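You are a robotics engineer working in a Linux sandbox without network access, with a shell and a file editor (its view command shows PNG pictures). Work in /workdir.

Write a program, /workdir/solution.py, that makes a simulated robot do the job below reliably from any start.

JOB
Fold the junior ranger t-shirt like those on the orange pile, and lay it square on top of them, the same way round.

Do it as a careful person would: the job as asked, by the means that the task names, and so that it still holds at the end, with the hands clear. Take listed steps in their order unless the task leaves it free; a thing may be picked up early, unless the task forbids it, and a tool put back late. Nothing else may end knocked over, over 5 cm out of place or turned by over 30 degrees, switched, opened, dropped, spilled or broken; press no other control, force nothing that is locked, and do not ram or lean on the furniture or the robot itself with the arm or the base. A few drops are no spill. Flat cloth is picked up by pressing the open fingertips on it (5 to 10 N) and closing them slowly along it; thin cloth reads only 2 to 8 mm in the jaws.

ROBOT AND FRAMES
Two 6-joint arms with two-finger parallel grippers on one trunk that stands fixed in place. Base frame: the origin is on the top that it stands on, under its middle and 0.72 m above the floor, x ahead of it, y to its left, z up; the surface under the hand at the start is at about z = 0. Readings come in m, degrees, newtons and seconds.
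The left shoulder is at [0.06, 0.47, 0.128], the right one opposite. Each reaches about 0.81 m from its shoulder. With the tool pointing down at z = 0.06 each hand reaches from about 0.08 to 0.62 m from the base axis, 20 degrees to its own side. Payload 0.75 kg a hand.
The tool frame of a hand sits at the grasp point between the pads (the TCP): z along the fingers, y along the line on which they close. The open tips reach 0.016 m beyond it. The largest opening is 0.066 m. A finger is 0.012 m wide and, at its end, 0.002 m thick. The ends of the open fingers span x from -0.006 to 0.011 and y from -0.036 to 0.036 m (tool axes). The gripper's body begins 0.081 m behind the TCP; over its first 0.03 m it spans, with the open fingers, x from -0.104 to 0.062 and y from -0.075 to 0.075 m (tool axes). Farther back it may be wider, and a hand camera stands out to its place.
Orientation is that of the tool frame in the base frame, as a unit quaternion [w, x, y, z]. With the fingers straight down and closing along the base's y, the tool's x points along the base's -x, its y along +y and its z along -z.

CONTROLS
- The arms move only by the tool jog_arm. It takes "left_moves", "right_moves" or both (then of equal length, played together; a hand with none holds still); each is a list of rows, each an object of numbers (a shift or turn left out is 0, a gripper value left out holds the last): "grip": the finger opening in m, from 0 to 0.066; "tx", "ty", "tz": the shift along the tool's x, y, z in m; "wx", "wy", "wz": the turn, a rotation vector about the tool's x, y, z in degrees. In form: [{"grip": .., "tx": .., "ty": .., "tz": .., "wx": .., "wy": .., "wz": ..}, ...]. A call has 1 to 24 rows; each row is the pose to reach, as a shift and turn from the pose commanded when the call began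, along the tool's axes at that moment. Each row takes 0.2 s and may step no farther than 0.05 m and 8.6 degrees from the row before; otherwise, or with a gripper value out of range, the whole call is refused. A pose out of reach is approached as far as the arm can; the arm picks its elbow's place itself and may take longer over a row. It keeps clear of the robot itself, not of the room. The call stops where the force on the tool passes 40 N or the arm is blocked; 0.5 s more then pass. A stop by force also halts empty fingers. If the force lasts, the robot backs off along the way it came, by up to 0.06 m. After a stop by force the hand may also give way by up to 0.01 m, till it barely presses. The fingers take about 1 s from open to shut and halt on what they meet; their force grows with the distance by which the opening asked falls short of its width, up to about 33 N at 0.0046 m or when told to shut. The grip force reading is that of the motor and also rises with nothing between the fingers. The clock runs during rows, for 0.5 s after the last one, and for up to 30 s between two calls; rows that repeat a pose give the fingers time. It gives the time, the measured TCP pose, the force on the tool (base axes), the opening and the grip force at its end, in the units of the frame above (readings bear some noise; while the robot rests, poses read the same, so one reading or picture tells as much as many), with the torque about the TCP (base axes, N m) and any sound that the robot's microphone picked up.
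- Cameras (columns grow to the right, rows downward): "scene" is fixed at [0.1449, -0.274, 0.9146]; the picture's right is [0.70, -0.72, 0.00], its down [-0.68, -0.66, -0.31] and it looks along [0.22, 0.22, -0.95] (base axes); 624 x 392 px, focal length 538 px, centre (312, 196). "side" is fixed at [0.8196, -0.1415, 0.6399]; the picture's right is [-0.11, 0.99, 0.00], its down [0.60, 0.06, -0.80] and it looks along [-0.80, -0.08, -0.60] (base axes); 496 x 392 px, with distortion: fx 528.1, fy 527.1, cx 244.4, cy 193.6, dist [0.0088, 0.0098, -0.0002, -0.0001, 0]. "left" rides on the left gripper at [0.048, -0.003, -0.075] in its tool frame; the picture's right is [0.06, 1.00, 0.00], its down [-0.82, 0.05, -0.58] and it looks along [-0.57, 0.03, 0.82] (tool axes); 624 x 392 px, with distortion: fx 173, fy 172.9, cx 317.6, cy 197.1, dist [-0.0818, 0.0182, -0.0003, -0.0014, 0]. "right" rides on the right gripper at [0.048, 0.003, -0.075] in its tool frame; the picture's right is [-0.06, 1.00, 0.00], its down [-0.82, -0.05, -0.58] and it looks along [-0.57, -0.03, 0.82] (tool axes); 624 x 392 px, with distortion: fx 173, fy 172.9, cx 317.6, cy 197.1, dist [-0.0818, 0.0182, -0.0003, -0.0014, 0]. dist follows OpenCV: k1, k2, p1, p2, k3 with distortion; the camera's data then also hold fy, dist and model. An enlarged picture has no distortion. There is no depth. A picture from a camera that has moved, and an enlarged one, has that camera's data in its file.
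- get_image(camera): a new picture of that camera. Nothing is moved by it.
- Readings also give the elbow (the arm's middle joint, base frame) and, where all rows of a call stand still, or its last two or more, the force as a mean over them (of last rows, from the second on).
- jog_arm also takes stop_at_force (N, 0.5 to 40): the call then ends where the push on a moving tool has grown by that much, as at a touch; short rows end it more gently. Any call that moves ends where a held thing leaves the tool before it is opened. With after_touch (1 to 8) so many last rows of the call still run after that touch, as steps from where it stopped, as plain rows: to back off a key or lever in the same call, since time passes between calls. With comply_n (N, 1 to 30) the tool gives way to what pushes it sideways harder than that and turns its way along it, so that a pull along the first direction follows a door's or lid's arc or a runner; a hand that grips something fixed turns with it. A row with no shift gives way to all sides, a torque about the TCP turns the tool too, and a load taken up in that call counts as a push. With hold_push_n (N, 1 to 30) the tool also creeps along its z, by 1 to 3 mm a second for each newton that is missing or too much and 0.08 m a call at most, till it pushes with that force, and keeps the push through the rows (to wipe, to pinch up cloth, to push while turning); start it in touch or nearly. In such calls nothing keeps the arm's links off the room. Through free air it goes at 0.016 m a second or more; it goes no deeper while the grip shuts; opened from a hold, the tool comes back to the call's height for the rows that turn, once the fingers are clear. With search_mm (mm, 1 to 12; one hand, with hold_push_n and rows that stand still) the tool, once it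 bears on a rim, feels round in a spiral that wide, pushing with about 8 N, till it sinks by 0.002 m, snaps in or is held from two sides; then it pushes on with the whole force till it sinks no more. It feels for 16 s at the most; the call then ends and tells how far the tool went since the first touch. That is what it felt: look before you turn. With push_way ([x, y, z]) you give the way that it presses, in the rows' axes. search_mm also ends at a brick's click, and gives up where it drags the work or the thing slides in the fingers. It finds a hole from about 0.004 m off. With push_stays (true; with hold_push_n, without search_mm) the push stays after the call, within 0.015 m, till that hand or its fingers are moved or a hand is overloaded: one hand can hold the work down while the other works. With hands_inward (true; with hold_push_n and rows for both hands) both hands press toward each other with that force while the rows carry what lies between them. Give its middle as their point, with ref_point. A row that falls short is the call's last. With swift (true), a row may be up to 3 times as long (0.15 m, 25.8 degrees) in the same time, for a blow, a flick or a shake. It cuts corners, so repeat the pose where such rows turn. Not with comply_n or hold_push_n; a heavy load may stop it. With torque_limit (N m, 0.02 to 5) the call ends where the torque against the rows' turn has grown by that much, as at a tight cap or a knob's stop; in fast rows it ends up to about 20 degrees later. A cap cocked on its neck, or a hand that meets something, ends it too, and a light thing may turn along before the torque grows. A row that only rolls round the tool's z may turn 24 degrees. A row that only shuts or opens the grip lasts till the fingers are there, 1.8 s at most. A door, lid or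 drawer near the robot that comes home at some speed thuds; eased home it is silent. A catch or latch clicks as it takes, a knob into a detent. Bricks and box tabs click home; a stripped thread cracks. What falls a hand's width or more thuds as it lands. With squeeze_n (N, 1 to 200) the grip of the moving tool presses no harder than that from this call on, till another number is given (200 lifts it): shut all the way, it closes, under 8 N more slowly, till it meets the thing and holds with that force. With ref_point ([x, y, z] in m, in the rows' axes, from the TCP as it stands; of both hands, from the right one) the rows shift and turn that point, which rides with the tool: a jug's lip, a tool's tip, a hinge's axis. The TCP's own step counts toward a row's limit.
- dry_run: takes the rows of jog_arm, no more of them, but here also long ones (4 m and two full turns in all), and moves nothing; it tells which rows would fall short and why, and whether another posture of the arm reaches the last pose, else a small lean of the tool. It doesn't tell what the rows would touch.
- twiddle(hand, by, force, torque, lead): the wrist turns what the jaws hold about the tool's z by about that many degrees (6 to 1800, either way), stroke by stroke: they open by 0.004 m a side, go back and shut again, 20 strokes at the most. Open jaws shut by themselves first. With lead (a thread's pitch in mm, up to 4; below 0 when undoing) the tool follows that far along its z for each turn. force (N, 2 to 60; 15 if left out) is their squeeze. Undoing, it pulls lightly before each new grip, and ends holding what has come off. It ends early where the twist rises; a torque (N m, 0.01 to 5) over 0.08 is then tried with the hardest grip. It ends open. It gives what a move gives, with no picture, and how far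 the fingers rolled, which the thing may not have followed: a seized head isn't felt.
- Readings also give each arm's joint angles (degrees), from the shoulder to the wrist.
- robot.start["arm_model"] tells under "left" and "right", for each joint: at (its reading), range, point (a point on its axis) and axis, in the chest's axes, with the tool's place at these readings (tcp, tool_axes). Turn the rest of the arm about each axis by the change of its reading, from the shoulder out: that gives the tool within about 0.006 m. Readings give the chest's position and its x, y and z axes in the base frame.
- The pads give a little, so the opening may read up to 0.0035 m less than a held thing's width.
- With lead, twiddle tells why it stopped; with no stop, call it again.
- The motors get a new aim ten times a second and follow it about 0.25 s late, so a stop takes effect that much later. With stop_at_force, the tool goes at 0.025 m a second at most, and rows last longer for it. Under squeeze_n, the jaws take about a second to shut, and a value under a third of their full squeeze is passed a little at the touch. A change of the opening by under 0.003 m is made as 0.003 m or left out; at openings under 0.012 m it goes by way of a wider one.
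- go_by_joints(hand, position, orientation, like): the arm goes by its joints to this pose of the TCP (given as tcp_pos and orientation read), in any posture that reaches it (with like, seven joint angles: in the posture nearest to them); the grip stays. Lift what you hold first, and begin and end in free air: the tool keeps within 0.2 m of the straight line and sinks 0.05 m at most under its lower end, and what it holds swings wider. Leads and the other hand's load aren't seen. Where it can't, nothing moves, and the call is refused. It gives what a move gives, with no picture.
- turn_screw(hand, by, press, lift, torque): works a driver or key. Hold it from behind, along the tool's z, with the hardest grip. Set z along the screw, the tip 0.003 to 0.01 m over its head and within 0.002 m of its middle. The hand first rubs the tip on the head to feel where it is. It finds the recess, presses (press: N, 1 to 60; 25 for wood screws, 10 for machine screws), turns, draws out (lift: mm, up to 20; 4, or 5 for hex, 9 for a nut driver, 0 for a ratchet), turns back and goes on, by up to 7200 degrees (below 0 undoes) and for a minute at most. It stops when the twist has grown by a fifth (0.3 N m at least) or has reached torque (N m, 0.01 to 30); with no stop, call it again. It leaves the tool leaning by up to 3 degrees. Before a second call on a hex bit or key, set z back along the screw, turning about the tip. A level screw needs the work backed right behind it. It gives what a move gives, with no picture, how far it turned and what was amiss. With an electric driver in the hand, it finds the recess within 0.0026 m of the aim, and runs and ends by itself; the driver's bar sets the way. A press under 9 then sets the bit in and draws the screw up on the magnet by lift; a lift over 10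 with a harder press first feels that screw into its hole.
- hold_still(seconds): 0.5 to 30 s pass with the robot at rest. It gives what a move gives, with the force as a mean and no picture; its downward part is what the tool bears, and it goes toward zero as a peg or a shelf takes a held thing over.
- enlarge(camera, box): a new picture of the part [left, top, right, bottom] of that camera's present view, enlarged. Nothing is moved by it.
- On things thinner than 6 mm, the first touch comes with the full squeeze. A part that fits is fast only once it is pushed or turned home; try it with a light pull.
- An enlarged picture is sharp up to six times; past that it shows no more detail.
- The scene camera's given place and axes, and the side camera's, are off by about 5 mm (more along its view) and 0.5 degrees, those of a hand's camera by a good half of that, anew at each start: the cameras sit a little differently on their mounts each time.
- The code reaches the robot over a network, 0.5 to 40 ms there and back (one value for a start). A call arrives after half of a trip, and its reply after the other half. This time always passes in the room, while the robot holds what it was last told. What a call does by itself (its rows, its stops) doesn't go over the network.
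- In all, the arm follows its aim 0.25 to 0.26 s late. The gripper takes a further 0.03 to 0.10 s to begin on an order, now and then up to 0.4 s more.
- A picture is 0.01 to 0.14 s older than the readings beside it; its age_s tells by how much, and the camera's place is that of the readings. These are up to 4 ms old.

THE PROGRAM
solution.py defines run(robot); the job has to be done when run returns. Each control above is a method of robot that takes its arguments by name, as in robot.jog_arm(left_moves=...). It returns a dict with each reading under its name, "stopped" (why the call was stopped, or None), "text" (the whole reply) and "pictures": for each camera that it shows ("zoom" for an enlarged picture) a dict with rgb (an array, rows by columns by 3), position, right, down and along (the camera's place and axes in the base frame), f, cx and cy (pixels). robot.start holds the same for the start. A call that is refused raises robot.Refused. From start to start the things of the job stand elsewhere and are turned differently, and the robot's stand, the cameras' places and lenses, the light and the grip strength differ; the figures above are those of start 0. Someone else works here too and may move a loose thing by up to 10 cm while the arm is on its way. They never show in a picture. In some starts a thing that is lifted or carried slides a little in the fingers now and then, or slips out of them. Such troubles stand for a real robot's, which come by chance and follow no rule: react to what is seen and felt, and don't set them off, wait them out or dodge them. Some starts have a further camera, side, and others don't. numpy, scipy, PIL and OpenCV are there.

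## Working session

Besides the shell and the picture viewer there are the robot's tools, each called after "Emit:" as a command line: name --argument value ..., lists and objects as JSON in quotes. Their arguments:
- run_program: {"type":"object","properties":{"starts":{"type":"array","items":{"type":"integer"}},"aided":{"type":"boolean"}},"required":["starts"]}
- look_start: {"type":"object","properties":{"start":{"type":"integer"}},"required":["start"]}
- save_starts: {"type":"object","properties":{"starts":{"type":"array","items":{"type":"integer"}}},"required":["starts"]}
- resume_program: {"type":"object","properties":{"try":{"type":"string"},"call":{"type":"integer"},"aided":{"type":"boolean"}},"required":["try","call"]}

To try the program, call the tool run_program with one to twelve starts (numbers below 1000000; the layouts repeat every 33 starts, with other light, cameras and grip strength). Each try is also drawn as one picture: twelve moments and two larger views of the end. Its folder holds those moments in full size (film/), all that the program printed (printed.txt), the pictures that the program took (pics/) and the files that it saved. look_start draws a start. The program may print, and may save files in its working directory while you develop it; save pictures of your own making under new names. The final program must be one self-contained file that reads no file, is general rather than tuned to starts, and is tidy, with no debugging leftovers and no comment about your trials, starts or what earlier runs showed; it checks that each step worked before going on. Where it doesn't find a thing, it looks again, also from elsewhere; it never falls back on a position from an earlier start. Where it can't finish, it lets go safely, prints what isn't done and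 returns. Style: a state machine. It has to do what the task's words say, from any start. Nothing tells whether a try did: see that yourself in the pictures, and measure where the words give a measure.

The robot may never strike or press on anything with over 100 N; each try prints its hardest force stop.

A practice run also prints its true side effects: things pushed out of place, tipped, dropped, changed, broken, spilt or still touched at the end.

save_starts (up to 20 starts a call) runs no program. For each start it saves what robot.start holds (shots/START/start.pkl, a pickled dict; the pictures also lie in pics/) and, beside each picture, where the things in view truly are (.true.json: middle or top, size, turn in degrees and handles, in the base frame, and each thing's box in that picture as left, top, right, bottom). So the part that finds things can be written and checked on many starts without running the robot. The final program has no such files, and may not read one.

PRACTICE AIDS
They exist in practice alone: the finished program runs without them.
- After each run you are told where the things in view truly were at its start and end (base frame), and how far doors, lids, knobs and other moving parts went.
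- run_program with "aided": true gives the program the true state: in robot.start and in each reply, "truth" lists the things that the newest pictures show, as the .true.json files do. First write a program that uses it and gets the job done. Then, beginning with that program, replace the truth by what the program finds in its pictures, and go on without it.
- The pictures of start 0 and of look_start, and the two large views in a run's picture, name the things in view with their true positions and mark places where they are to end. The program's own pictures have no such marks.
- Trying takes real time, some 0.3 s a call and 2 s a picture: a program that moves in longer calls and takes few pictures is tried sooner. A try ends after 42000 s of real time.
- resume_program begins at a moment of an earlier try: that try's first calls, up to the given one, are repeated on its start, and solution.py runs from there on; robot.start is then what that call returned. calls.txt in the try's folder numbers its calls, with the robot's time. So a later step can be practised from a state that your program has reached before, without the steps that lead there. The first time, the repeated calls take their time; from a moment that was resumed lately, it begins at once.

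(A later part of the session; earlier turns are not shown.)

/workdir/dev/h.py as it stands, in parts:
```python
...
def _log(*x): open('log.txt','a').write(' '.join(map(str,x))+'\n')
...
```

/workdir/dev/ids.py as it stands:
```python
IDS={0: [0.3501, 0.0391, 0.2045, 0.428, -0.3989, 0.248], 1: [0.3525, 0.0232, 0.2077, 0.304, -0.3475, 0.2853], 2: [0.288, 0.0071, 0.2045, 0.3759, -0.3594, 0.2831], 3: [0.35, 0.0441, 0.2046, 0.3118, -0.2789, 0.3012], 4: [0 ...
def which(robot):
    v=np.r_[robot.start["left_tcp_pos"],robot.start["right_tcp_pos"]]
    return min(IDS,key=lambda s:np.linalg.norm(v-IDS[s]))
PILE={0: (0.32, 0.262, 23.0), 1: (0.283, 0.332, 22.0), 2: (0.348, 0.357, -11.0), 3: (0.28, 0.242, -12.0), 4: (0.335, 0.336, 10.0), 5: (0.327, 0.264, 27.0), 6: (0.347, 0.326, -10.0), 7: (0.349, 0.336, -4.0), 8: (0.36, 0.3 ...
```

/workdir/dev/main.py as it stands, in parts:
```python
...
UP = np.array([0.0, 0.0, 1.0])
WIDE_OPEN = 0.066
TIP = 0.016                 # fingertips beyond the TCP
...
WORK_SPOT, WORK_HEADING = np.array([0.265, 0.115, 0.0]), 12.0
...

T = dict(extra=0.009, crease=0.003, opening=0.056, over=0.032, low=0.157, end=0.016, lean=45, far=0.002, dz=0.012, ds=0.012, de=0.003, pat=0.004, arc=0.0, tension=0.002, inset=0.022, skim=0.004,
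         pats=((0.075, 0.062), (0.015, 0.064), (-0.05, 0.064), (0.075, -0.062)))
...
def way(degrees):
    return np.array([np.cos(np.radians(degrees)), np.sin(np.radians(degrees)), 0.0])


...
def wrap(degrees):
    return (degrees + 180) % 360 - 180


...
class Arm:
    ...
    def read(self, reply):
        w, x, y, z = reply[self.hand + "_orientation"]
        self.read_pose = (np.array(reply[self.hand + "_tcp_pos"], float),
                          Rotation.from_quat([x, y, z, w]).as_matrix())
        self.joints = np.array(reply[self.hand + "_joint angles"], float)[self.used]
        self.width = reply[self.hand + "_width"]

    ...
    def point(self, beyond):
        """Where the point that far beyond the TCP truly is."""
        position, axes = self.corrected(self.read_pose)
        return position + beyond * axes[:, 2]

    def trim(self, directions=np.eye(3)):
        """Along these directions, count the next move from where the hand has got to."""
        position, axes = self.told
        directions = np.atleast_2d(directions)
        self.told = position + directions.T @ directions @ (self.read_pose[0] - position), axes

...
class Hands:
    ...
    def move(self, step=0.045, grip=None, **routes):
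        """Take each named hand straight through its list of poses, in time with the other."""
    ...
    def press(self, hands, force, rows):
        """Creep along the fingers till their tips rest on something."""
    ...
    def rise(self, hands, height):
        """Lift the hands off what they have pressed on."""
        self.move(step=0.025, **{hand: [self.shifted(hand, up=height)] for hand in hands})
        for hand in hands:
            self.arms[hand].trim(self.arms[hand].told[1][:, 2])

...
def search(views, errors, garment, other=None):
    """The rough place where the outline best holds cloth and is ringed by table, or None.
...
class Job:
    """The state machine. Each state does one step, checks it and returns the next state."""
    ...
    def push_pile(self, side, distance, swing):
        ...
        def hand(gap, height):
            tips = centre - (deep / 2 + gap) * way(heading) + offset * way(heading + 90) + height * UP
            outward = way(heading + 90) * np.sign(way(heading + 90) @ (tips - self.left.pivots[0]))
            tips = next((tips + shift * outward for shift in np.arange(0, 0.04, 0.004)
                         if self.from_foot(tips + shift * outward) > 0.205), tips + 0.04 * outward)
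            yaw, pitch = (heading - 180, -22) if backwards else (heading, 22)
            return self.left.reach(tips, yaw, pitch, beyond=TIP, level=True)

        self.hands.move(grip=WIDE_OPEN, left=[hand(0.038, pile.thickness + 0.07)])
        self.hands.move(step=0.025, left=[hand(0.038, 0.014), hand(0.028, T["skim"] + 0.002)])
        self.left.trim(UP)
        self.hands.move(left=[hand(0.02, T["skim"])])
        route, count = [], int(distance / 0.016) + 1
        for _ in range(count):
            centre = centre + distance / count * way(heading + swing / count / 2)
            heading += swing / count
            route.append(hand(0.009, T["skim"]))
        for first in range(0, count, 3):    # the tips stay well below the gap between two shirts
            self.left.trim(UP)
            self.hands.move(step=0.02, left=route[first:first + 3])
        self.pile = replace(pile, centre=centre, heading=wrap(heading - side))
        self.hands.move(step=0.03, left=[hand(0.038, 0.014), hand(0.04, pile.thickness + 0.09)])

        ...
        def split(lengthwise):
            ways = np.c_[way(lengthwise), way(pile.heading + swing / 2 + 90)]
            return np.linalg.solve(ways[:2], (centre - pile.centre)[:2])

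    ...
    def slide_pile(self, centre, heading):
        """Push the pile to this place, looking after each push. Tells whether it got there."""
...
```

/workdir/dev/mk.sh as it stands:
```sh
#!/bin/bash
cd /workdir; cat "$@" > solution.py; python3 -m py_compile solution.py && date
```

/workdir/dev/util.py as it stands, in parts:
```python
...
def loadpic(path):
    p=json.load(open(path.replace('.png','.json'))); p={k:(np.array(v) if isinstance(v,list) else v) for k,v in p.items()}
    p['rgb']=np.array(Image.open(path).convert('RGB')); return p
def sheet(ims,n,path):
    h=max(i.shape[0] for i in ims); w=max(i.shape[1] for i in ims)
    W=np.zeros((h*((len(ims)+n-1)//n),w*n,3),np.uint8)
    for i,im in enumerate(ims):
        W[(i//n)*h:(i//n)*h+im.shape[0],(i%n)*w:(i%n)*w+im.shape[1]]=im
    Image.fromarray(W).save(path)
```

Emit:
run_program --starts '[34,43,45,49,50,35,42,47,56,65,51,59]' --aided true

```text
start 34: the program ran to its end; ended at 140 s after 99 calls; force stops 8, the hardest at 50 N; side effects: none; picture: runs/013_start34/film.png
truly, at the start (base frame, m): orange t-shirt middle [0.264, -0.101, 0.002], its own corners (two of the hem, then the upper outer ends) [[0.525, -0.216, 0.002], [0.456, 0.11, 0.002], [0.099, 0.122, 0.003], [0.204, -0.372, 0.003]], the middle of its top edge [0.066, -0.143, 0.002], 100% lying open; folded orange t-shirt middle [0.283, 0.332, 0.031], turned 112.0 degrees; folded orange t-shirt middle [0.286, 0.329, 0.01], turned 110.0 degrees
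truly, at the end (base frame, m): orange t-shirt middle [0.268, -0.128, 0.007], its own corners (two of the hem, then the upper outer ends) [[0.435, -0.23, 0.002], [0.107, -0.234, 0.002], [0.084, -0.122, 0.001], [0.428, -0.176, 0.004]], the middle of its top edge [0.264, -0.239, 0.008], 51% lying open; folded orange t-shirt middle [0.3, 0.278, 0.031], turned 119.0 degrees; folded orange t-shirt middle [0.302, 0.287, 0.01], turned 117.0 degrees
FAIL fetch_pile Trouble('the pile could not be brought within reach of both hands')

start 43: the program ran to its end; ended at 133 s after 99 calls; force stops 8, the hardest at 62 N; side effects: none; picture: runs/013_start43/film.png
truly, at the start (base frame, m): orange t-shirt middle [0.264, -0.101, 0.002], its own corners (two of the hem, then the upper outer ends) [[0.525, -0.216, 0.002], [0.456, 0.11, 0.002], [0.099, 0.122, 0.003], [0.204, -0.372, 0.003]], the middle of its top edge [0.066, -0.143, 0.002], 100% lying open; folded orange t-shirt middle [0.271, 0.313, 0.031], turned 111.0 degrees; folded orange t-shirt middle [0.273, 0.308, 0.01], turned 108.0 degrees
truly, at the end (base frame, m): orange t-shirt middle [0.269, -0.13, 0.007], its own corners (two of the hem, then the upper outer ends) [[0.439, -0.217, 0.003], [0.112, -0.228, 0.002], [0.082, -0.124, 0.001], [0.449, -0.157, 0.001]], the middle of its top edge [0.257, -0.246, 0.002], 53% lying open; folded orange t-shirt middle [0.271, 0.275, 0.031], turned 113.0 degrees; folded orange t-shirt middle [0.274, 0.281, 0.01], turned 111.0 degrees
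FAIL fetch_pile Trouble('the pile could not be brought within reach of both hands')

start 45: the program ran to its end; ended at 270 s after 178 calls; force stops 7, the hardest at 71 N; side effects: ranger pile was pushed out of place; picture: runs/013_start45/film.png
truly, at the start (base frame, m): orange t-shirt middle [0.264, -0.101, 0.002], its own corners (two of the hem, then the upper outer ends) [[0.525, -0.216, 0.002], [0.456, 0.11, 0.002], [0.099, 0.122, 0.003], [0.204, -0.372, 0.003]], the middle of its top edge [0.066, -0.143, 0.002], 100% lying open; folded orange t-shirt middle [0.335, 0.38, 0.031], turned 92.0 degrees; folded orange t-shirt middle [0.336, 0.377, 0.01], turned 89.0 degrees
truly, at the end (base frame, m): orange t-shirt middle [0.266, 0.194, 0.054], its own corners (two of the hem, then the upper outer ends) [[0.172, 0.196, 0.045], [0.176, 0.203, 0.043], [0.239, 0.141, 0.043], [0.255, 0.234, 0.051]], the middle of its top edge [0.151, 0.199, 0.048], 27% lying open; folded orange t-shirt middle [0.255, 0.194, 0.031], turned 87.0 degrees; folded orange t-shirt middle [0.255, 0.197, 0.01], turned 86.0 degrees

start 49: the program ran to its end; ended at 216 s after 146 calls; force stops 1, the hardest at 45 N; side effects: none; picture: runs/013_start49/film.png
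truly, at the start (base frame, m): orange t-shirt middle [0.264, -0.101, 0.002], its own corners (two of the hem, then the upper outer ends) [[0.525, -0.216, 0.002], [0.456, 0.11, 0.002], [0.099, 0.122, 0.003], [0.204, -0.372, 0.003]], the middle of its top edge [0.066, -0.143, 0.002], 100% lying open; folded orange t-shirt middle [0.338, 0.371, 0.031], turned 71.0 degrees; folded orange t-shirt middle [0.34, 0.365, 0.01], turned 68.0 degrees
truly, at the end (base frame, m): orange t-shirt middle [0.338, 0.372, 0.056], its own corners (two of the hem, then the upper outer ends) [[0.237, 0.392, 0.043], [0.259, 0.409, 0.043], [0.307, 0.333, 0.042], [0.341, 0.422, 0.055]], the middle of its top edge [0.237, 0.418, 0.05], 25% lying open; folded orange t-shirt middle [0.327, 0.372, 0.031], turned 69.0 degrees; folded orange t-shirt middle [0.325, 0.372, 0.01], turned 68.0 degrees

start 50: the program ran to its end; ended at 132 s after 99 calls; force stops 8, the hardest at 50 N; side effects: none; picture: runs/013_start50/film.png
truly, at the start (base frame, m): orange t-shirt middle [0.264, -0.101, 0.002], its own corners (two of the hem, then the upper outer ends) [[0.525, -0.216, 0.002], [0.456, 0.11, 0.002], [0.099, 0.122, 0.003], [0.204, -0.372, 0.003]], the middle of its top edge [0.066, -0.143, 0.002], 100% lying open; folded orange t-shirt middle [0.286, 0.334, 0.031], turned 99.0 degrees; folded orange t-shirt middle [0.287, 0.325, 0.01], turned 97.0 degrees
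truly, at the end (base frame, m): orange t-shirt middle [0.272, -0.13, 0.007], its own corners (two of the hem, then the upper outer ends) [[0.437, -0.234, 0.002], [0.11, -0.228, 0.007], [0.094, -0.126, 0.001], [0.451, -0.151, 0.001]], the middle of its top edge [0.264, -0.243, 0.005], 53% lying open; folded orange t-shirt middle [0.286, 0.333, 0.031], turned 100.0 degrees; folded orange t-shirt middle [0.285, 0.326, 0.01], turned 96.0 degrees
FAIL fetch_pile Trouble('the pile could not be brought within reach of both hands')

start 35: the program ran to its end; ended at 146 s after 102 calls; force stops 6, the hardest at 66 N; side effects: ranger pile was pushed out of place; picture: runs/013_start35/film.png
truly, at the start (base frame, m): orange t-shirt middle [0.264, -0.101, 0.002], its own corners (two of the hem, then the upper outer ends) [[0.525, -0.216, 0.002], [0.456, 0.11, 0.002], [0.099, 0.122, 0.003], [0.204, -0.372, 0.003]], the middle of its top edge [0.066, -0.143, 0.002], 100% lying open; folded orange t-shirt middle [0.348, 0.357, 0.031], turned 79.0 degrees; folded orange t-shirt middle [0.35, 0.357, 0.01], turned 76.0 degrees
truly, at the end (base frame, m): orange t-shirt middle [0.268, -0.129, 0.007], its own corners (two of the hem, then the upper outer ends) [[0.429, -0.228, 0.008], [0.11, -0.234, 0.002], [0.085, -0.126, 0.001], [0.445, -0.151, 0.001]], the middle of its top edge [0.26, -0.243, 0.004], 54% lying open; folded orange t-shirt middle [0.238, 0.285, 0.031], turned 92.0 degrees; folded orange t-shirt middle [0.237, 0.286, 0.01], turned 90.0 degrees
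FAIL fetch_pile Trouble('the pile could not be brought within reach of both hands')

start 42: the program ran to its end; ended at 276 s after 176 calls; force stops 7, the hardest at 43 N; side effects: ranger pile was pushed out of place; picture: runs/013_start42/film.png
truly, at the start (base frame, m): orange t-shirt middle [0.264, -0.101, 0.002], its own corners (two of the hem, then the upper outer ends) [[0.525, -0.216, 0.002], [0.456, 0.11, 0.002], [0.099, 0.122, 0.003], [0.204, -0.372, 0.003]], the middle of its top edge [0.066, -0.143, 0.002], 100% lying open; folded orange t-shirt middle [0.361, 0.287, 0.031], turned 110.0 degrees; folded orange t-shirt middle [0.363, 0.282, 0.01], turned 107.0 degrees
truly, at the end (base frame, m): orange t-shirt middle [0.329, 0.199, 0.053], its own corners (two of the hem, then the upper outer ends) [[0.225, 0.188, 0.043], [0.235, 0.224, 0.043], [0.31, 0.151, 0.043], [0.308, 0.252, 0.051]], the middle of its top edge [0.218, 0.204, 0.051], 27% lying open; folded orange t-shirt middle [0.322, 0.198, 0.031], turned 85.0 degrees; folded orange t-shirt middle [0.318, 0.202, 0.01], turned 85.0 degrees

start 47: the program ran to its end; ended at 139 s after 99 calls; force stops 8, the hardest at 60 N; side effects: none; picture: runs/013_start47/film.png
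truly, at the start (base frame, m): orange t-shirt middle [0.264, -0.101, 0.002], its own corners (two of the hem, then the upper outer ends) [[0.525, -0.216, 0.002], [0.456, 0.11, 0.002], [0.099, 0.122, 0.003], [0.204, -0.372, 0.003]], the middle of its top edge [0.066, -0.143, 0.002], 100% lying open; folded orange t-shirt middle [0.271, 0.258, 0.031], turned 80.0 degrees; folded orange t-shirt middle [0.273, 0.259, 0.01], turned 78.0 degrees
truly, at the end (base frame, m): orange t-shirt middle [0.27, -0.126, 0.007], its own corners (two of the hem, then the upper outer ends) [[0.434, -0.226, 0.009], [0.112, -0.229, 0.002], [0.094, -0.115, 0.001], [0.453, -0.143, 0.001]], the middle of its top edge [0.258, -0.238, 0.005], 53% lying open; folded orange t-shirt middle [0.27, 0.259, 0.031], turned 80.0 degrees; folded orange t-shirt middle [0.272, 0.26, 0.01], turned 78.0 degrees
FAIL fetch_pile Trouble('the pile could not be brought within reach of both hands')

start 56: the program ran to its end; ended at 136 s after 99 calls; force stops 8, the hardest at 61 N; side effects: none; picture: runs/013_start56/film.png
truly, at the start (base frame, m): orange t-shirt middle [0.264, -0.101, 0.002], its own corners (two of the hem, then the upper outer ends) [[0.525, -0.216, 0.002], [0.456, 0.11, 0.002], [0.099, 0.122, 0.003], [0.204, -0.372, 0.003]], the middle of its top edge [0.066, -0.143, 0.002], 100% lying open; folded orange t-shirt middle [0.291, 0.358, 0.031], turned 81.0 degrees; folded orange t-shirt middle [0.292, 0.36, 0.01], turned 79.0 degrees
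truly, at the end (base frame, m): orange t-shirt middle [0.268, -0.126, 0.008], its own corners (two of the hem, then the upper outer ends) [[0.428, -0.23, 0.002], [0.154, -0.184, 0.001], [0.095, -0.114, 0.001], [0.469, -0.163, 0.001]], the middle of its top edge [0.258, -0.24, 0.005], 52% lying open; folded orange t-shirt middle [0.29, 0.353, 0.031], turned 83.0 degrees; folded orange t-shirt middle [0.29, 0.359, 0.01], turned 79.0 degrees
FAIL fetch_pile Trouble('the pile could not be brought within reach of both hands')

start 65: the program ran to its end; ended at 140 s after 101 calls; force stops 7, the hardest at 58 N; side effects: ranger pile was pushed out of place; picture: runs/013_start65/film.png
truly, at the start (base frame, m): orange t-shirt middle [0.264, -0.101, 0.002], its own corners (two of the hem, then the upper outer ends) [[0.525, -0.216, 0.002], [0.456, 0.11, 0.002], [0.099, 0.122, 0.003], [0.204, -0.372, 0.003]], the middle of its top edge [0.066, -0.143, 0.002], 100% lying open; folded orange t-shirt middle [0.323, 0.246, 0.031], turned 113.0 degrees; folded orange t-shirt middle [0.325, 0.244, 0.01], turned 110.0 degrees
truly, at the end (base frame, m): orange t-shirt middle [0.27, -0.134, 0.007], its own corners (two of the hem, then the upper outer ends) [[0.421, -0.237, 0.002], [0.104, -0.225, 0.007], [0.085, -0.129, 0.001], [0.453, -0.148, 0.001]], the middle of its top edge [0.263, -0.249, 0.003], 53% lying open; folded orange t-shirt middle [0.248, 0.217, 0.031], turned 115.0 degrees; folded orange t-shirt middle [0.25, 0.218, 0.01], turned 113.0 degrees
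FAIL fetch_pile Trouble('the pile could not be brought within reach of both hands')

start 51: the program ran to its end; ended at 140 s after 99 calls; force stops 6, the hardest at 63 N; side effects: ranger pile was pushed out of place; picture: runs/013_start51/film.png
truly, at the start (base frame, m): orange t-shirt middle [0.264, -0.101, 0.002], its own corners (two of the hem, then the upper outer ends) [[0.525, -0.216, 0.002], [0.456, 0.11, 0.002], [0.099, 0.122, 0.003], [0.204, -0.372, 0.003]], the middle of its top edge [0.066, -0.143, 0.002], 100% lying open; folded orange t-shirt middle [0.371, 0.34, 0.031], turned 95.0 degrees; folded orange t-shirt middle [0.371, 0.334, 0.01], turned 92.0 degrees
truly, at the end (base frame, m): orange t-shirt middle [0.278, -0.129, 0.008], its own corners (two of the hem, then the upper outer ends) [[0.45, -0.22, 0.002], [0.126, -0.233, 0.002], [0.072, -0.125, 0.001], [0.469, -0.178, 0.004]], the middle of its top edge [0.279, -0.243, 0.003], 51% lying open; folded orange t-shirt middle [0.247, 0.177, 0.031], turned 106.0 degrees; folded orange t-shirt middle [0.246, 0.174, 0.01], turned 105.0 degrees
FAIL fetch_pile Trouble('the pile could not be brought within reach of both hands')

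start 59: the program ran to its end; ended at 151 s after 99 calls; force stops 4, the hardest at 49 N; side effects: ranger pile was pushed out of place; picture: runs/013_start59/film.png
truly, at the start (base frame, m): orange t-shirt middle [0.264, -0.101, 0.002], its own corners (two of the hem, then the upper outer ends) [[0.525, -0.216, 0.002], [0.456, 0.11, 0.002], [0.099, 0.122, 0.003], [0.204, -0.372, 0.003]], the middle of its top edge [0.066, -0.143, 0.002], 100% lying open; folded orange t-shirt middle [0.31, 0.275, 0.031], turned 112.0 degrees; folded orange t-shirt middle [0.313, 0.272, 0.01], turned 110.0 degrees
truly, at the end (base frame, m): orange t-shirt middle [0.275, -0.129, 0.007], its own corners (two of the hem, then the upper outer ends) [[0.443, -0.222, 0.002], [0.12, -0.235, 0.002], [0.086, -0.121, 0.001], [0.487, -0.135, 0.001]], the middle of its top edge [0.266, -0.244, 0.005], 53% lying open; folded orange t-shirt middle [0.23, 0.185, 0.031], turned 120.0 degrees; folded orange t-shirt middle [0.23, 0.191, 0.01], turned 119.0 degrees
FAIL fetch_pile Trouble('the pile could not be brought within reach of both hands')
```

```bash
cd /workdir && for s in 47 50; do echo == $s; sed -n '/STATE fetch_pile/,$p' runs/013_start$s/log.txt | sed 's/(the readings are from after the stop); the commanded pose is now the measured one//; s/the force on the tool passed its limit//' | cut -c1-200 | head -24; done; echo; sed -n '/STATE fetch_pile/,/STATE take_side/p' runs/013_start49/log.txt | sed 's/(the readings are from after the stop); the commanded pose is now the measured one//; s/the force on the tool passed its limit//' | cut -c1-200 | head -50
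```

```text
== 47
STATE fetch_pile
[ 566 69] fetch_pil  | l [0.265 0.238 0.341] e[ 0  6 11] F[-4  4 -9] w65.9 d-2
  LOC [15] c[0.269 0.252] h-10.2 L0.219 W0.175 t0.042 sup0.87 sh0.85 0.2s [([0.27, 0.259], 80.0), ([0.272, 0.26], 78.0)]
  PUSH [-90.      0.138  22.236]
[ 569 71] fetch_pil  | l [0.272 0.386 0.143] e[-3  1 16] F[0 1 4] w65.9 d-2
[ 570 72] fetch_pil  | l [0.277 0.375 0.035] e[ 4  1 14] F[2 2 4] w65.9 d-2
[ 571 73] fetch_pil  | l [0.275 0.367 0.021] e[4 0 2] F[-1  8 24] w65.9 d-2
[ 572 74] fetch_pil stopped in row 3 (left hand):  at 49 N  | l [0.275 0.368 0.021] e[25 58  3] F[-5  1  4] w65.9 d-2
[ 573 76] fetch_pil  | l [0.278 0.416 0.137] e[-3 -1 -5] F[ 1 -2 -5] w65.9 d-2
[ 574 78] fetch_pil  | l [0.263 0.235 0.323] e[-3  3 -7] F[-4  6 -7] w65.9 d-2
  LOC [16] c[0.269 0.252] h-10.2 L0.219 W0.176 t0.042 sup0.91 sh0.85 0.2s [([0.27, 0.259], 80.0), ([0.272, 0.26], 78.0)]
  PUSH [-90.      0.138  22.169]
[ 577 80] fetch_pil  | l [0.275 0.385 0.13 ] e[1 0 3] F[1 0 4] w65.9 d-2
[ 578 81] fetch_pil  | l [0.274 0.373 0.023] e[ 2 -2  2] F[2 1 5] w65.9 d-2
[ 579 82] fetch_pil  | l [0.274 0.37  0.021] e[3 3 2] F[-2  8 19] w64.6 d-2
[ 580 83] fetch_pil stopped in row 3 (left hand):  at 53 N  | l [0.276 0.367 0.021] e[25 58  2] F[-2  1  2] w65.9 d-2
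[ 582 85] fetch_pil  | l [0.276 0.414 0.136] e[-3  0 -6] F[ 0  0 -6] w65.9 d-2
[ 583 86] fetch_pil  | l [0.267 0.233 0.324] e[ 1  1 -6] F[-5  6 -6] w65.9 d-2
  LOC [17] c[0.269 0.252] h-10.2 L0.219 W0.176 t0.042 sup0.87 sh0.84 0.1s [([0.27, 0.259], 80.0), ([0.272, 0.26], 78.0)]
  PUSH [-90.      0.138  22.163]
[ 585 88] fetch_pil  | l [0.274 0.384 0.13 ] e[ 0 -1  3] F[0 0 5] w65.9 d-2
[ 586 90] fetch_pil  | l [0.275 0.374 0.022] e[ 3 -1  1] F[1 1 5] w65.9 d-2
[ 587 91] fetch_pil  | l [0.275 0.372 0.021] e[4 5 2] F[ 0 10 18] w65.9 d-2
[ 588 92] fetch_pil stopped in row 3 (left hand):  at 49 N  | l [0.275 0.372 0.021] e[25 63  2] F[-3  1  4] w65.9 d-2
== 50
STATE fetch_pile
[ 461 63] fetch_pil  | l [0.284 0.314 0.341] e[-5  4 11] F[-5  4 -8] w65.8 d0
  LOC [15] c[0.285 0.33 ] h8.4 L0.218 W0.176 t0.042 sup0.90 sh0.83 0.1s [([0.285, 0.335], 99.0), ([0.285, 0.326], 96.0)]
  PUSH [-90.      0.206   3.611]
[ 463 64] fetch_pil  | l [0.263 0.459 0.14 ] e[-1 -1 14] F[0 0 4] w65.8 d0
[ 465 66] fetch_pil  | l [0.265 0.448 0.034] e[ 0 -2 14] F[1 1 4] w65.8 d0
[ 466 67] fetch_pil  | l [0.266 0.44  0.019] e[ 0 -2  0] F[1 1 4] w65.8 d0
[ 466 68] fetch_pil stopped in row 3 (left hand):  at 40 N  | l [0.267 0.436 0.019] e[-6 52  0] F[0 0 0] w65.8 d0
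[ 468 70] fetch_pil  | l [0.257 0.483 0.133] e[-2 -1 -6] F[ 0 -1 -6] w65.8 d0
[ 469 71] fetch_pil  | l [0.287 0.312 0.326] e[-1  2 -4] F[-6  4 -8] w65.8 d0
  LOC [16] c[0.285 0.33 ] h8.5 L0.218 W0.176 t0.042 sup0.89 sh0.84 0.1s [([0.285, 0.335], 99.0), ([0.285, 0.326], 96.0)]
  PUSH [-90.      0.206   3.528]
[ 472 73] fetch_pil  | l [0.269 0.463 0.128] e[1 2 1] F[1 1 4] w65.8 d0
[ 473 75] fetch_pil  | l [0.267 0.453 0.023] e[2 3 2] F[2 2 4] w65.8 d0
[ 474 75] fetch_pil  | l [0.268 0.446 0.018] e[ 2  3 -1] F[-1  2 12] w66.0 d0
[ 475 76] fetch_pil stopped in row 3 (left hand):  at 40 N  | l [0.269 0.442 0.019] e[-5 57  0] F[-3 -2  1] w65.8 d0
[ 476 78] fetch_pil  | l [0.259 0.487 0.135] e[-2 -2 -4] F[ 1 -1 -6] w65.8 d0
[ 477 80] fetch_pil  | l [0.287 0.31  0.325] e[-1  0 -5] F[-5  4 -7] w65.8 d0
  LOC [17] c[0.285 0.33 ] h8.5 L0.218 W0.176 t0.042 sup0.90 sh0.82 0.1s [([0.285, 0.335], 99.0), ([0.285, 0.326], 96.0)]
  PUSH [-90.      0.206   3.549]
[ 480 82] fetch_pil  | l [0.265 0.461 0.13 ] e[1 0 3] F[1 1 4] w65.8 d0
[ 481 83] fetch_pil  | l [0.267 0.452 0.023] e[2 2 2] F[0 2 4] w65.8 d0
[ 481 84] fetch_pil  | l [0.268 0.445 0.018] e[2 2 0] F[ 1  6 12] w66.0 d0
[ 482 85] fetch_pil stopped in row 3 (left hand):  at 40 N  | l [0.27  0.439 0.019] e[-3 54  0] F[-3 -2  1] w65.8 d0

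STATE fetch_pile
[ 419 63] fetch_pil  | l [0.331 0.357 0.339] e[-2  4  9] F[-5  2 -8] w66.1 d1
  LOC [15] c[0.34  0.373] h-19.5 L0.219 W0.175 t0.042 sup0.89 sh0.84 0.1s [([0.336, 0.372], 71.0), ([0.338, 0.366], 68.0)]
  PUSH [180.      0.038   0.   ]
[ 423 66] fetch_pil  | l [0.484 0.323 0.137] e[-1  1 11] F[-15   5  -4] w66.1 d1
[ 424 68] fetch_pil  | l [0.474 0.323 0.03 ] e[-2 -2  9] F[ 8 -3  0] w66.1 d1
[ 425 69] fetch_pil  | l [0.467 0.325 0.016] e[-1 -2 -3] F[ 9 -3  0] w66.1 d1
[ 428 70] fetch_pil  | l [0.42  0.341 0.016] e[-1 -3 -3] F[12 -5 -3] w66.1 d1
[ 430 72] fetch_pil  | l [0.449 0.333 0.14 ] e[-2  0 -7] F[ 1 -1 -4] w66.1 d1
  expect c[0.304 0.385] h-19.5 L0.219 W0.175 t0.042 sup0.89 sh0.84
[ 433 75] fetch_pil  | l [0.298 0.369 0.328] e[ 1  3 -2] F[ 1  0 -4] w66.1 d1
  LOC [16] c[0.296 0.388] h-17.3 L0.219 W0.175 t0.042 sup0.88 sh0.84 0.1s [([0.293, 0.388], 73.0), ([0.294, 0.384], 70.0)]
  PUSH [-90.      0.27   29.274]
[ 435 77] fetch_pil  | l [0.322 0.518 0.13 ] e[-1  0  4] F[1 1 4] w66.1 d1
[ 436 78] fetch_pil  | l [0.32  0.505 0.025] e[ 1 -3  4] F[1 1 4] w66.1 d1
[ 437 79] fetch_pil  | l [0.317 0.498 0.018] e[ 0 -3  0] F[1 1 4] w66.1 d1
[ 439 81] fetch_pil  | l [0.293 0.443 0.016] e[ 0 -2 -3] F[ 8  2 -2] w66.1 d1
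[ 442 82] fetch_pil  | l [0.274 0.396 0.02 ] e[-1 -2  1] F[ 7  1 -3] w66.1 d1
[ 444 83] fetch_pil  | l [0.262 0.349 0.019] e[-1 -1  1] F[ 7  0 -2] w66.1 d1
[ 447 84] fetch_pil  | l [0.252 0.301 0.02 ] e[-2 -1  1] F[-2  1  2] w66.1 d1
[ 449 85] fetch_pil  | l [0.247 0.253 0.019] e[-3  0  0] F[-5  6  1] w66.1 d1
[ 451 86] fetch_pil  | l [0.246 0.22  0.019] e[-4  1  1] F[-5  5  2] w66.1 d1
[ 452 88] fetch_pil  | l [0.241 0.252 0.141] e[-3  2 -6] F[ 2 -1 -5] w66.1 d1
  expect c[0.283 0.122] h12.0 L0.219 W0.175 t0.042 sup0.88 sh0.84
[ 454 90] fetch_pil  | l [0.286 0.106 0.331] e[-1  4  1] F[-6 11 -9] w66.1 d1
  LOC [17] c[0.285 0.125] h13.8 L0.220 W0.176 t0.042 sup0.88 sh0.80 0.1s [([0.281, 0.127], 104.0), ([0.279, 0.122], 104.0)]
  PUSH [180.      0.024  -1.805]
[ 458 93] fetch_pil  | l [0.436 0.154 0.127] e[-1  1  0] F[-6  4  0] w66.1 d1
[ 459 94] fetch_pil  | l [0.428 0.149 0.024] e[ 1 -1  3] F[ 4 -3  3] w66.1 d1
[ 460 95] fetch_pil  | l [0.42  0.149 0.013] e[ 1  0 -6] F[13 -8  3] w65.8 d1
[ 461 96] fetch_pil  | l [0.388 0.139 0.014] e[ 2  2 -5] F[ 13 -10  -2] w66.1 d1
[ 463 98] fetch_pil  | l [0.414 0.144 0.133] e[ -2   0 -13] F[ 2 -2 -6] w66.1 d1
  expect c[0.262 0.12 ] h12.0 L0.220 W0.176 t0.042 sup0.88 sh0.80
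[ 466 101] fetch_pil  | l [0.267 0.099 0.324] e[ 1 -1 -6] F[ 1  0 -5] w66.1 d1
  LOC [18] c[0.259 0.117] h14.3 L0.220 W0.176 t0.042 sup0.88 sh0.80 0.1s [([0.255, 0.118], 104.0), ([0.253, 0.114], 104.0)]
STATE take_side
```

```bash
cd /workdir && grep -n "def push_pile" -A36 runs/010_start6/solution.py | cut -c1-170; sed -n '/STATE fetch_pile/,/STATE take_side/p' runs/010_start6/log.txt | cut -c1-160 | head -24
```

```text
587:    def push_pile(self, side, distance, swing):
588-        """Push with both open fingertips on the lowest shirt, this far and steering by swing.
589-
590-        side is the push's direction from the pile's heading, a multiple of 90.
591-        """
592-        pile = self.pile
593-        deep, wide = (pile.width, pile.length) if side % 180 else (pile.length, pile.width)
594-        swing = np.clip(swing, -np.degrees(10 * distance), np.degrees(10 * distance))
595-        gyration = (pile.length ** 2 + pile.width ** 2) / 12
596-        offset = np.clip(-gyration * np.radians(swing) / distance, 0.045 - wide / 2, wide / 2 - 0.045)
597-        centre, heading = pile.centre, wrap(pile.heading + side)
598-        backwards = abs(wrap(heading + swing / 2 + 45)) > 90     # keeps the wrist away from its stops
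599-
600-        def hand(gap, height):
601-            tips = centre - (deep / 2 + gap) * way(heading) + offset * way(heading + 90) + height * UP
602-            yaw, pitch = (heading - 180, -24) if backwards else (heading, 24)
603-            return self.left.reach(tips, yaw, pitch, beyond=TIP, level=True)
604-
605-        self.hands.move(grip=WIDE_OPEN, left=[hand(0.05, pile.thickness + 0.07)])
606-        self.hands.move(step=0.025, left=[hand(0.05, 0.035)])
607-        self.left.trim()
608-        route = [hand(0.045, 0.011), hand(0.015, 0.011)]
609-        count = int(distance / 0.016) + 1
610-        for _ in range(count):
611-            centre = centre + distance / count * way(heading + swing / count / 2)
612-            heading += swing / count
613-            route.append(hand(0.008, 0.011))
614-        self.hands.move(step=0.02, left=route)
615-        self.pile = replace(pile, centre=centre, heading=wrap(heading - side))
616-        self.hands.move(step=0.03, left=[hand(0.045, 0.016), hand(0.05, pile.thickness + 0.09)])
617-
618-    def next_push(self, centre, heading):
619-        """The (side, distance, swing) of the next push toward this place, or None once it is there."""
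620-        pile = self.pile
621-        swing = wrap(heading - pile.heading)
622-
623-        def split(lengthwise):
STATE fetch_pile
[ 966 51] fetch_pil  | l [0.333 0.314 0.342] e[-3  4 12] F[-7  4 -8] w65.8 d1
  LOC [15] c[0.339 0.331] h-8.9 L0.219 W0.175 t0.042 sup0.91 sh0.85 0.1s [([0.347, 0.326], 80.0), ([0.349, 0.327], 78.0)]
  PUSH [180.      0.056   0.   ]
[ 970 54] fetch_pil  | l [0.501 0.305 0.139] e[-2  0 12] F[-17   6  -4] w65.8 d1
[ 971 55] fetch_pil  | l [0.503 0.303 0.066] e[ 0 -2 17] F[1 0 3] w65.8 d1
[ 975 58] fetch_pil  | l [0.407 0.323 0.014] e[  1   2 -11] F[13 -4 -3] w65.8 d1
[ 977 60] fetch_pil  | l [0.445 0.316 0.129] e[ -3   2 -18] F[ 3 -1 -6] w65.8 d1
  expect c[0.284 0.34 ] h-8.9 L0.219 W0.175 t0.042 sup0.91 sh0.85
[ 980 63] fetch_pil  | l [0.284 0.324 0.323] e[ 3  4 -7] F[ 7 -4  3] w65.8 d1
  LOC [16] c[0.276 0.343] h-6.6 L0.219 W0.176 t0.042 sup0.90 sh0.85 0.1s [([0.284, 0.339], 83.0), ([0.285, 0.342], 80.0)]
  PUSH [-90.      0.223  18.622]
[ 982 65] fetch_pil  | l [0.284 0.49  0.124] e[ 1  3 -3] F[0 0 4] w65.8 d1
[ 983 66] fetch_pil  | l [0.285 0.489 0.045] e[ 2  2 -4] F[1 0 5] w65.8 d1
[ 991 70] fetch_pil  | l [0.251 0.222 0.026] e[-5  3  0] F[-4  6  1] w65.8 d1
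[ 993 72] fetch_pil  | l [0.243 0.262 0.14 ] e[-4  2 -6] F[ 1 -2 -6] w65.8 d1
  expect c[0.286 0.121] h12.0 L0.219 W0.176 t0.042 sup0.90 sh0.85
[ 995 74] fetch_pil  | l [0.29  0.107 0.331] e[0 6 1] F[-7 11 -8] w65.8 d1
  LOC [17] c[0.288 0.127] h13.8 L0.219 W0.176 t0.042 sup0.91 sh0.81 0.1s [([0.291, 0.124], 103.0), ([0.29, 0.118], 103.0)]
  PUSH [180.      0.026  -1.8  ]
[ 998 77] fetch_pil  | l [0.449 0.161 0.127] e[-2  3  1] F[-16  10  -3] w65.8 d1
[1000 78] fetch_pil  | l [0.449 0.158 0.055] e[-2  0  5] F[ 2 -1  4] w65.8 d1
[1002 80] fetch_pil  | l [0.391 0.144 0.015] e[  6   5 -10] F[15 -9  0] w65.9 d1
[1004 82] fetch_pil  | l [0.427 0.15  0.129] e[  0   2 -17] F[ 0 -1 -5] w65.8 d1
```

```bash
cd /workdir/dev && python3 - <<'E'
from rv import *
from util import loadpic
ims=[]
for run,s,idx in (('012',1,(11,13,14)),('012',32,(11,13,14)),('012',2,(11,13,14))):
    fs=sorted(glob.glob(f'/workdir/runs/{run}_start{s}/pics/*_side.png'))
    for i in idx:
        p=loadpic(fs[i]); im=p['rgb']; im=(255*(im/255.)**0.6).astype(np.uint8); ims.append(cv2.resize(im[:,96:],None,fx=1.1,fy=1.1))
sheet(ims,3,'/tmp/a.png')
E
```

```text
(no output)
```

View /tmp/a.png

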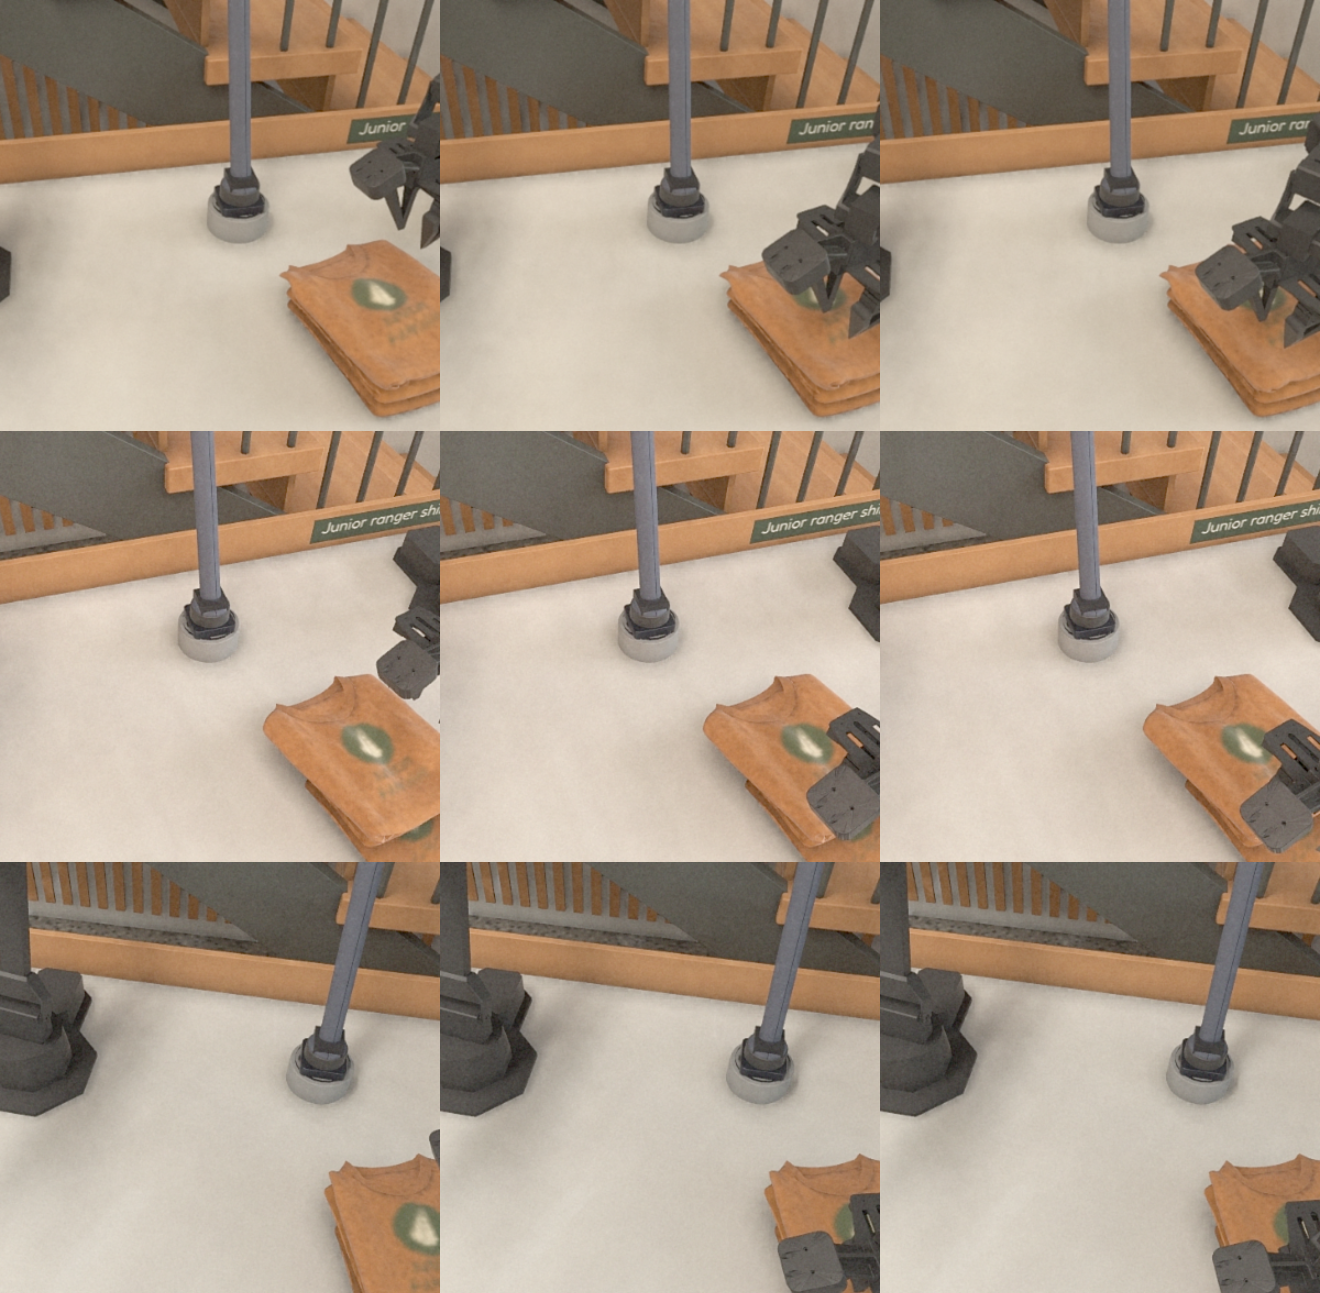

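```bash
cd /workdir && cat > dev/t8.py <<'E'
import re,glob,sys,numpy as np
def pushes(d):
    L=open(d+'/log.txt').read().split('\n'); prev=None
    def tr(l):
        m=re.findall(r'\(\[([\d.-]+), ([\d.-]+)\], ([\d.-]+)\)',l); return np.array(m,float) if len(m)==2 else None
    for i,l in enumerate(L):
        if 'LOC' in l and tr(l) is not None: prev=tr(l)
        if 'PUSH' in l:
            rows=[]; nxt=None
            for k in L[i+1:]:
                if k.startswith('['):
                    m=re.search(r'\| l \[([^\]]*)\] e(\S*?\[[^\]]*\]|) F\[([^\]]*)\]',k); st=re.search(r'at (\d+) N',k)
                    z=float(m[1].split()[2])
                    if z<0.07: rows.append((z*1000-15,float(m[3].split()[2]),int(st[1]) if st else 0,m[2]==''))
                if 'LOC' in k: nxt=tr(k); break
            yield np.array(l.split('[')[1].strip(']').split(),float),rows,prev,nxt
if __name__=='__main__':
  for run in sys.argv[1:2]:
    for d in sorted(glob.glob(f'/workdir/runs/{run}_start*')):
      if sys.argv[2:] and d.split('start')[-1] not in sys.argv[2:]: continue
      print('==',d[-12:],open(d+'/log.txt').readline().strip()[:90])
      for a,rows,prev,nxt in pushes(d):
        s=f'{a[0]:4.0f} {a[1]*1000:3.0f}: '+' '.join(f'{"T" if t else ""}{z:.0f}'+(f'({f:.0f})' if f>6 and not t else '')+(f'STOP{st}' if st else '') for z,f,st,t in rows)
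        if nxt is not None and prev is not None: s+=f' | mv {np.linalg.norm((nxt-prev)[1,:2])*1000:.0f} off {np.linalg.norm(nxt[0,:2]-nxt[1,:2])*1000:.0f}'
        print(s)
E
python3 dev/t8.py 013 45 42 49 59 51 65
```

```text
== /013_start42 8 None
 180  92: 19 2 0 5 | mv 100 off 4
 -90 137: 13 6 3 4 5 | mv 137 off 4
 180  44: 4 0 1 | mv 52 off 5
  90  94: 6 5 1 1 | mv 97 off 2
   0 134: 10 4(10) 4STOP40 | mv 19 off 3
   0 111: 10 4(12) 4STOP40 | mv 0 off 3
   0 111: 9 4 3(9) 3STOP40 | mv 41 off 4
   0  69: 9 5 3STOP40 | mv 11 off 5
   0  56: 10 3 3STOP43 | mv 0 off 5
   0  56: 9 5 3STOP42 | mv 3 off 6
   0  52: 7 3(8) 3STOP40 | mv 0 off 6
== /013_start45 10 {}
 180  28: 17 3 0 | mv 36 off 5
 -90 252: 9 4 4 4 4 4 4 4(9) | mv 250 off 3
 180  66: 4 0 0 2 | mv 70 off 5
  90  92: 12 4 1 1(7) | mv 90 off 3
   0  79: 6 5(22) 6STOP71 | mv 0 off 3
   0  76: 8 5(15) 5STOP63 | mv 0 off 3
   0  76: 7 5(16) 5(12)STOP66 | mv 0 off 3
   0  76: 10 5(21) 5STOP67 | mv 0 off 3
   0  76: 7 5(7) 5STOP65 | mv 0 off 3
   0  76: 8 5(18) 5STOP48 | mv 0 off 3
   0  75: 7 5(13) 5STOP48 | mv 0 off 3
== /013_start49 10 {}
 180  38: 15 1 1 | mv 48 off 4
 -90 270: 10 3 1 5 4 5 4 4 | mv 262 off 5
 180  24: 9 -2 -1 | mv 27 off 4
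  90  85: 7 6 1(7) 1 | mv 92 off 1
   0  66: 6 3 2 2STOP45 | mv 51 off 4
  90 175: 4 0 1 5 4 4 | mv 175 off 2
== /013_start51 12 {'over': 0.04}
 180  86: 13 1 4 6 | mv 96 off 7
 -90 215: 14 4 5 4 4 5STOP63 | mv 145 off 4
 180  42: 6 1 2 | mv 46 off 3
 -90  65: 11 5STOP44 | mv 0 off 3
 -90  65: 8 4(29) 5STOP53 | mv 0 off 3
 -90  65: 8 5STOP43 | mv 0 off 3
 -90  65: 8 5STOP40 | mv 0 off 3
 -90  65: 7 4STOP42 | mv 0 off 3
== /013_start59 11 None
 180  28: 23 5 -1 | mv 30 off 3
 -90 150: 4 3 3STOP49 | mv 17 off 6
 180  18: 7 1 -1 | mv 22 off 5
 -90 121: 10 5 3STOP42 | mv 8 off 7
 180  22: 7 1 0 | mv 25 off 6
 -90 103: 9 4 3STOP48 | mv 11 off 6
 180  28: 9 2 0 | mv 32 off 6
 -90  81: 7 4 4STOP47 | mv 0 off 6
== /013_start65 12 {'over': 0.04}
 180  80: 22 6 3 3(7) | mv 79 off 2
 -90 104: 5(13) 5(27) 5STOP48 | mv 0 off 2
 -90 103: 8 5(16) 5(7)STOP58 | mv 0 off 2
 -90 102: 7 5(11) 5STOP49 | mv 0 off 2
 -90 103: 9 6 5STOP48 | mv 0 off 2
 -90 101: 10 5(12) 5STOP52 | mv 0 off 2
 -90 102: 9 5(12) 5STOP58 | mv 0 off 2
 -90 101: 9 5(20) 5STOP48 | mv 0 off 2
```

```bash
cd /workdir/dev && python3 - <<'E'
s=open('main.py').read()
i=s.index('        self.hands.move(grip=WIDE_OPEN, left=[hand(0.038, pile.thickness + 0.07)])'); j=s.index('        self.pile = replace(pile, centre=centre, heading=wrap(heading - side))')
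s=s[:i]+'''        self.hands.move(grip=WIDE_OPEN, left=[hand(0.04, pile.thickness + 0.07)])
        self.hands.move(step=0.025, left=[hand(0.04, 0.014)])
        self.hands.press(["left"], 3, 4)
        height = self.left.point(TIP)[2] + T["skim"]    # lower tips jam on the table, higher ones part the pile
        self.hands.rise(["left"], 0.02)
        legs = [[hand(gap, height)] for gap in (0.036, 0.028, 0.02)]
        route, count = [], int(distance / 0.012) + 1
        for _ in range(count):
            centre = centre + distance / count * way(heading + swing / count / 2)
            heading += swing / count
            route.append(hand(0.009, height))
        for leg in legs + [route[first:first + 4] for first in range(0, count, 4)]:
            self.left.trim(UP)
            self.hands.move(step=0.015, left=leg)
'''+s[j:]
s=s.replace("yaw, pitch = (heading - 180, -22) if backwards else (heading, 22)","yaw, pitch = (heading - 180, -T['slant']) if backwards else (heading, T['slant'])")
s=s.replace("skim=0.004,","skim=0.005, slant=18,")
s=s.replace("left=[hand(0.038, 0.014), hand(0.04, pile.thickness + 0.09)])","left=[hand(0.038, 0.016), hand(0.04, pile.thickness + 0.09)])")
open('main.py','w').write(s)
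s=open('ids.py').read()
s=s.replace("def which(robot):\n","""def which(robot):
    P=[t for t in robot.start.get("truth") or [] if "size" in t]
    if P:
        c=max(P,key=lambda t:t["centre"][2])["centre"]
        return min(PILE,key=lambda s:np.hypot(PILE[s][0]-c[0],PILE[s][1]-c[1]))
""")
open('ids.py','w').write(s)
E
cat > v.py <<'E'
SNAP=(); STOP=()
VAR={1:dict(slant=22,skim=0.003),10:dict(slant=22,skim=0.005),12:dict(slant=22,skim=0.007),9:dict(slant=22,skim=0.010),
     16:dict(slant=16,skim=0.002),17:dict(slant=16,skim=0.005),2:dict(slant=16,skim=0.008),14:dict(slant=16,skim=0.011),
     23:dict(slant=10,skim=-0.002),32:dict(slant=10,skim=0.004),18:dict(slant=10,skim=0.009),26:dict(slant=16,skim=-0.001)}
def take_side(s):
    for c,h in ((s.home.centre,s.home.heading),(WORK_SPOT,WORK_HEADING),(np.array([.37,.30,0]),20),(WORK_SPOT,WORK_HEADING),(np.array([.29,.36,0]),-15),(WORK_SPOT,WORK_HEADING),(s.home.centre,s.home.heading)):
        _log('SLID',s.slide_pile(c,h))
    return s.finish
Job.take_side=take_side
E
grep -c '"size"' ../shots/*/pics/000_*.true.json 2>/dev/null | awk -F: '{split($1,a,"/"); n[a[3]]+=$2} END{for(k in n) if(!n[k]) print "no truth",k}'
./mk.sh dev/main.py dev/ids.py dev/v.py dev/h.py && python3 fake.py 1 12 16 23 | grep -v "jump 2[0-9] low"
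```

```text
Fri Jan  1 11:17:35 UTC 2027
FAIL take_side Trouble('the pile was not found')
FAIL take_side Trouble('the pile was not found')
FAIL take_side Trouble('the pile was not found')
FAIL take_side Trouble('the pile was not found')
1 t 378 last take_side pushes 19 jump 28
12 t 389 last take_side pushes 20 jump 27
16 t 395 last take_side pushes 20 jump 27
23 t 377 last take_side pushes 19 jump 27
```

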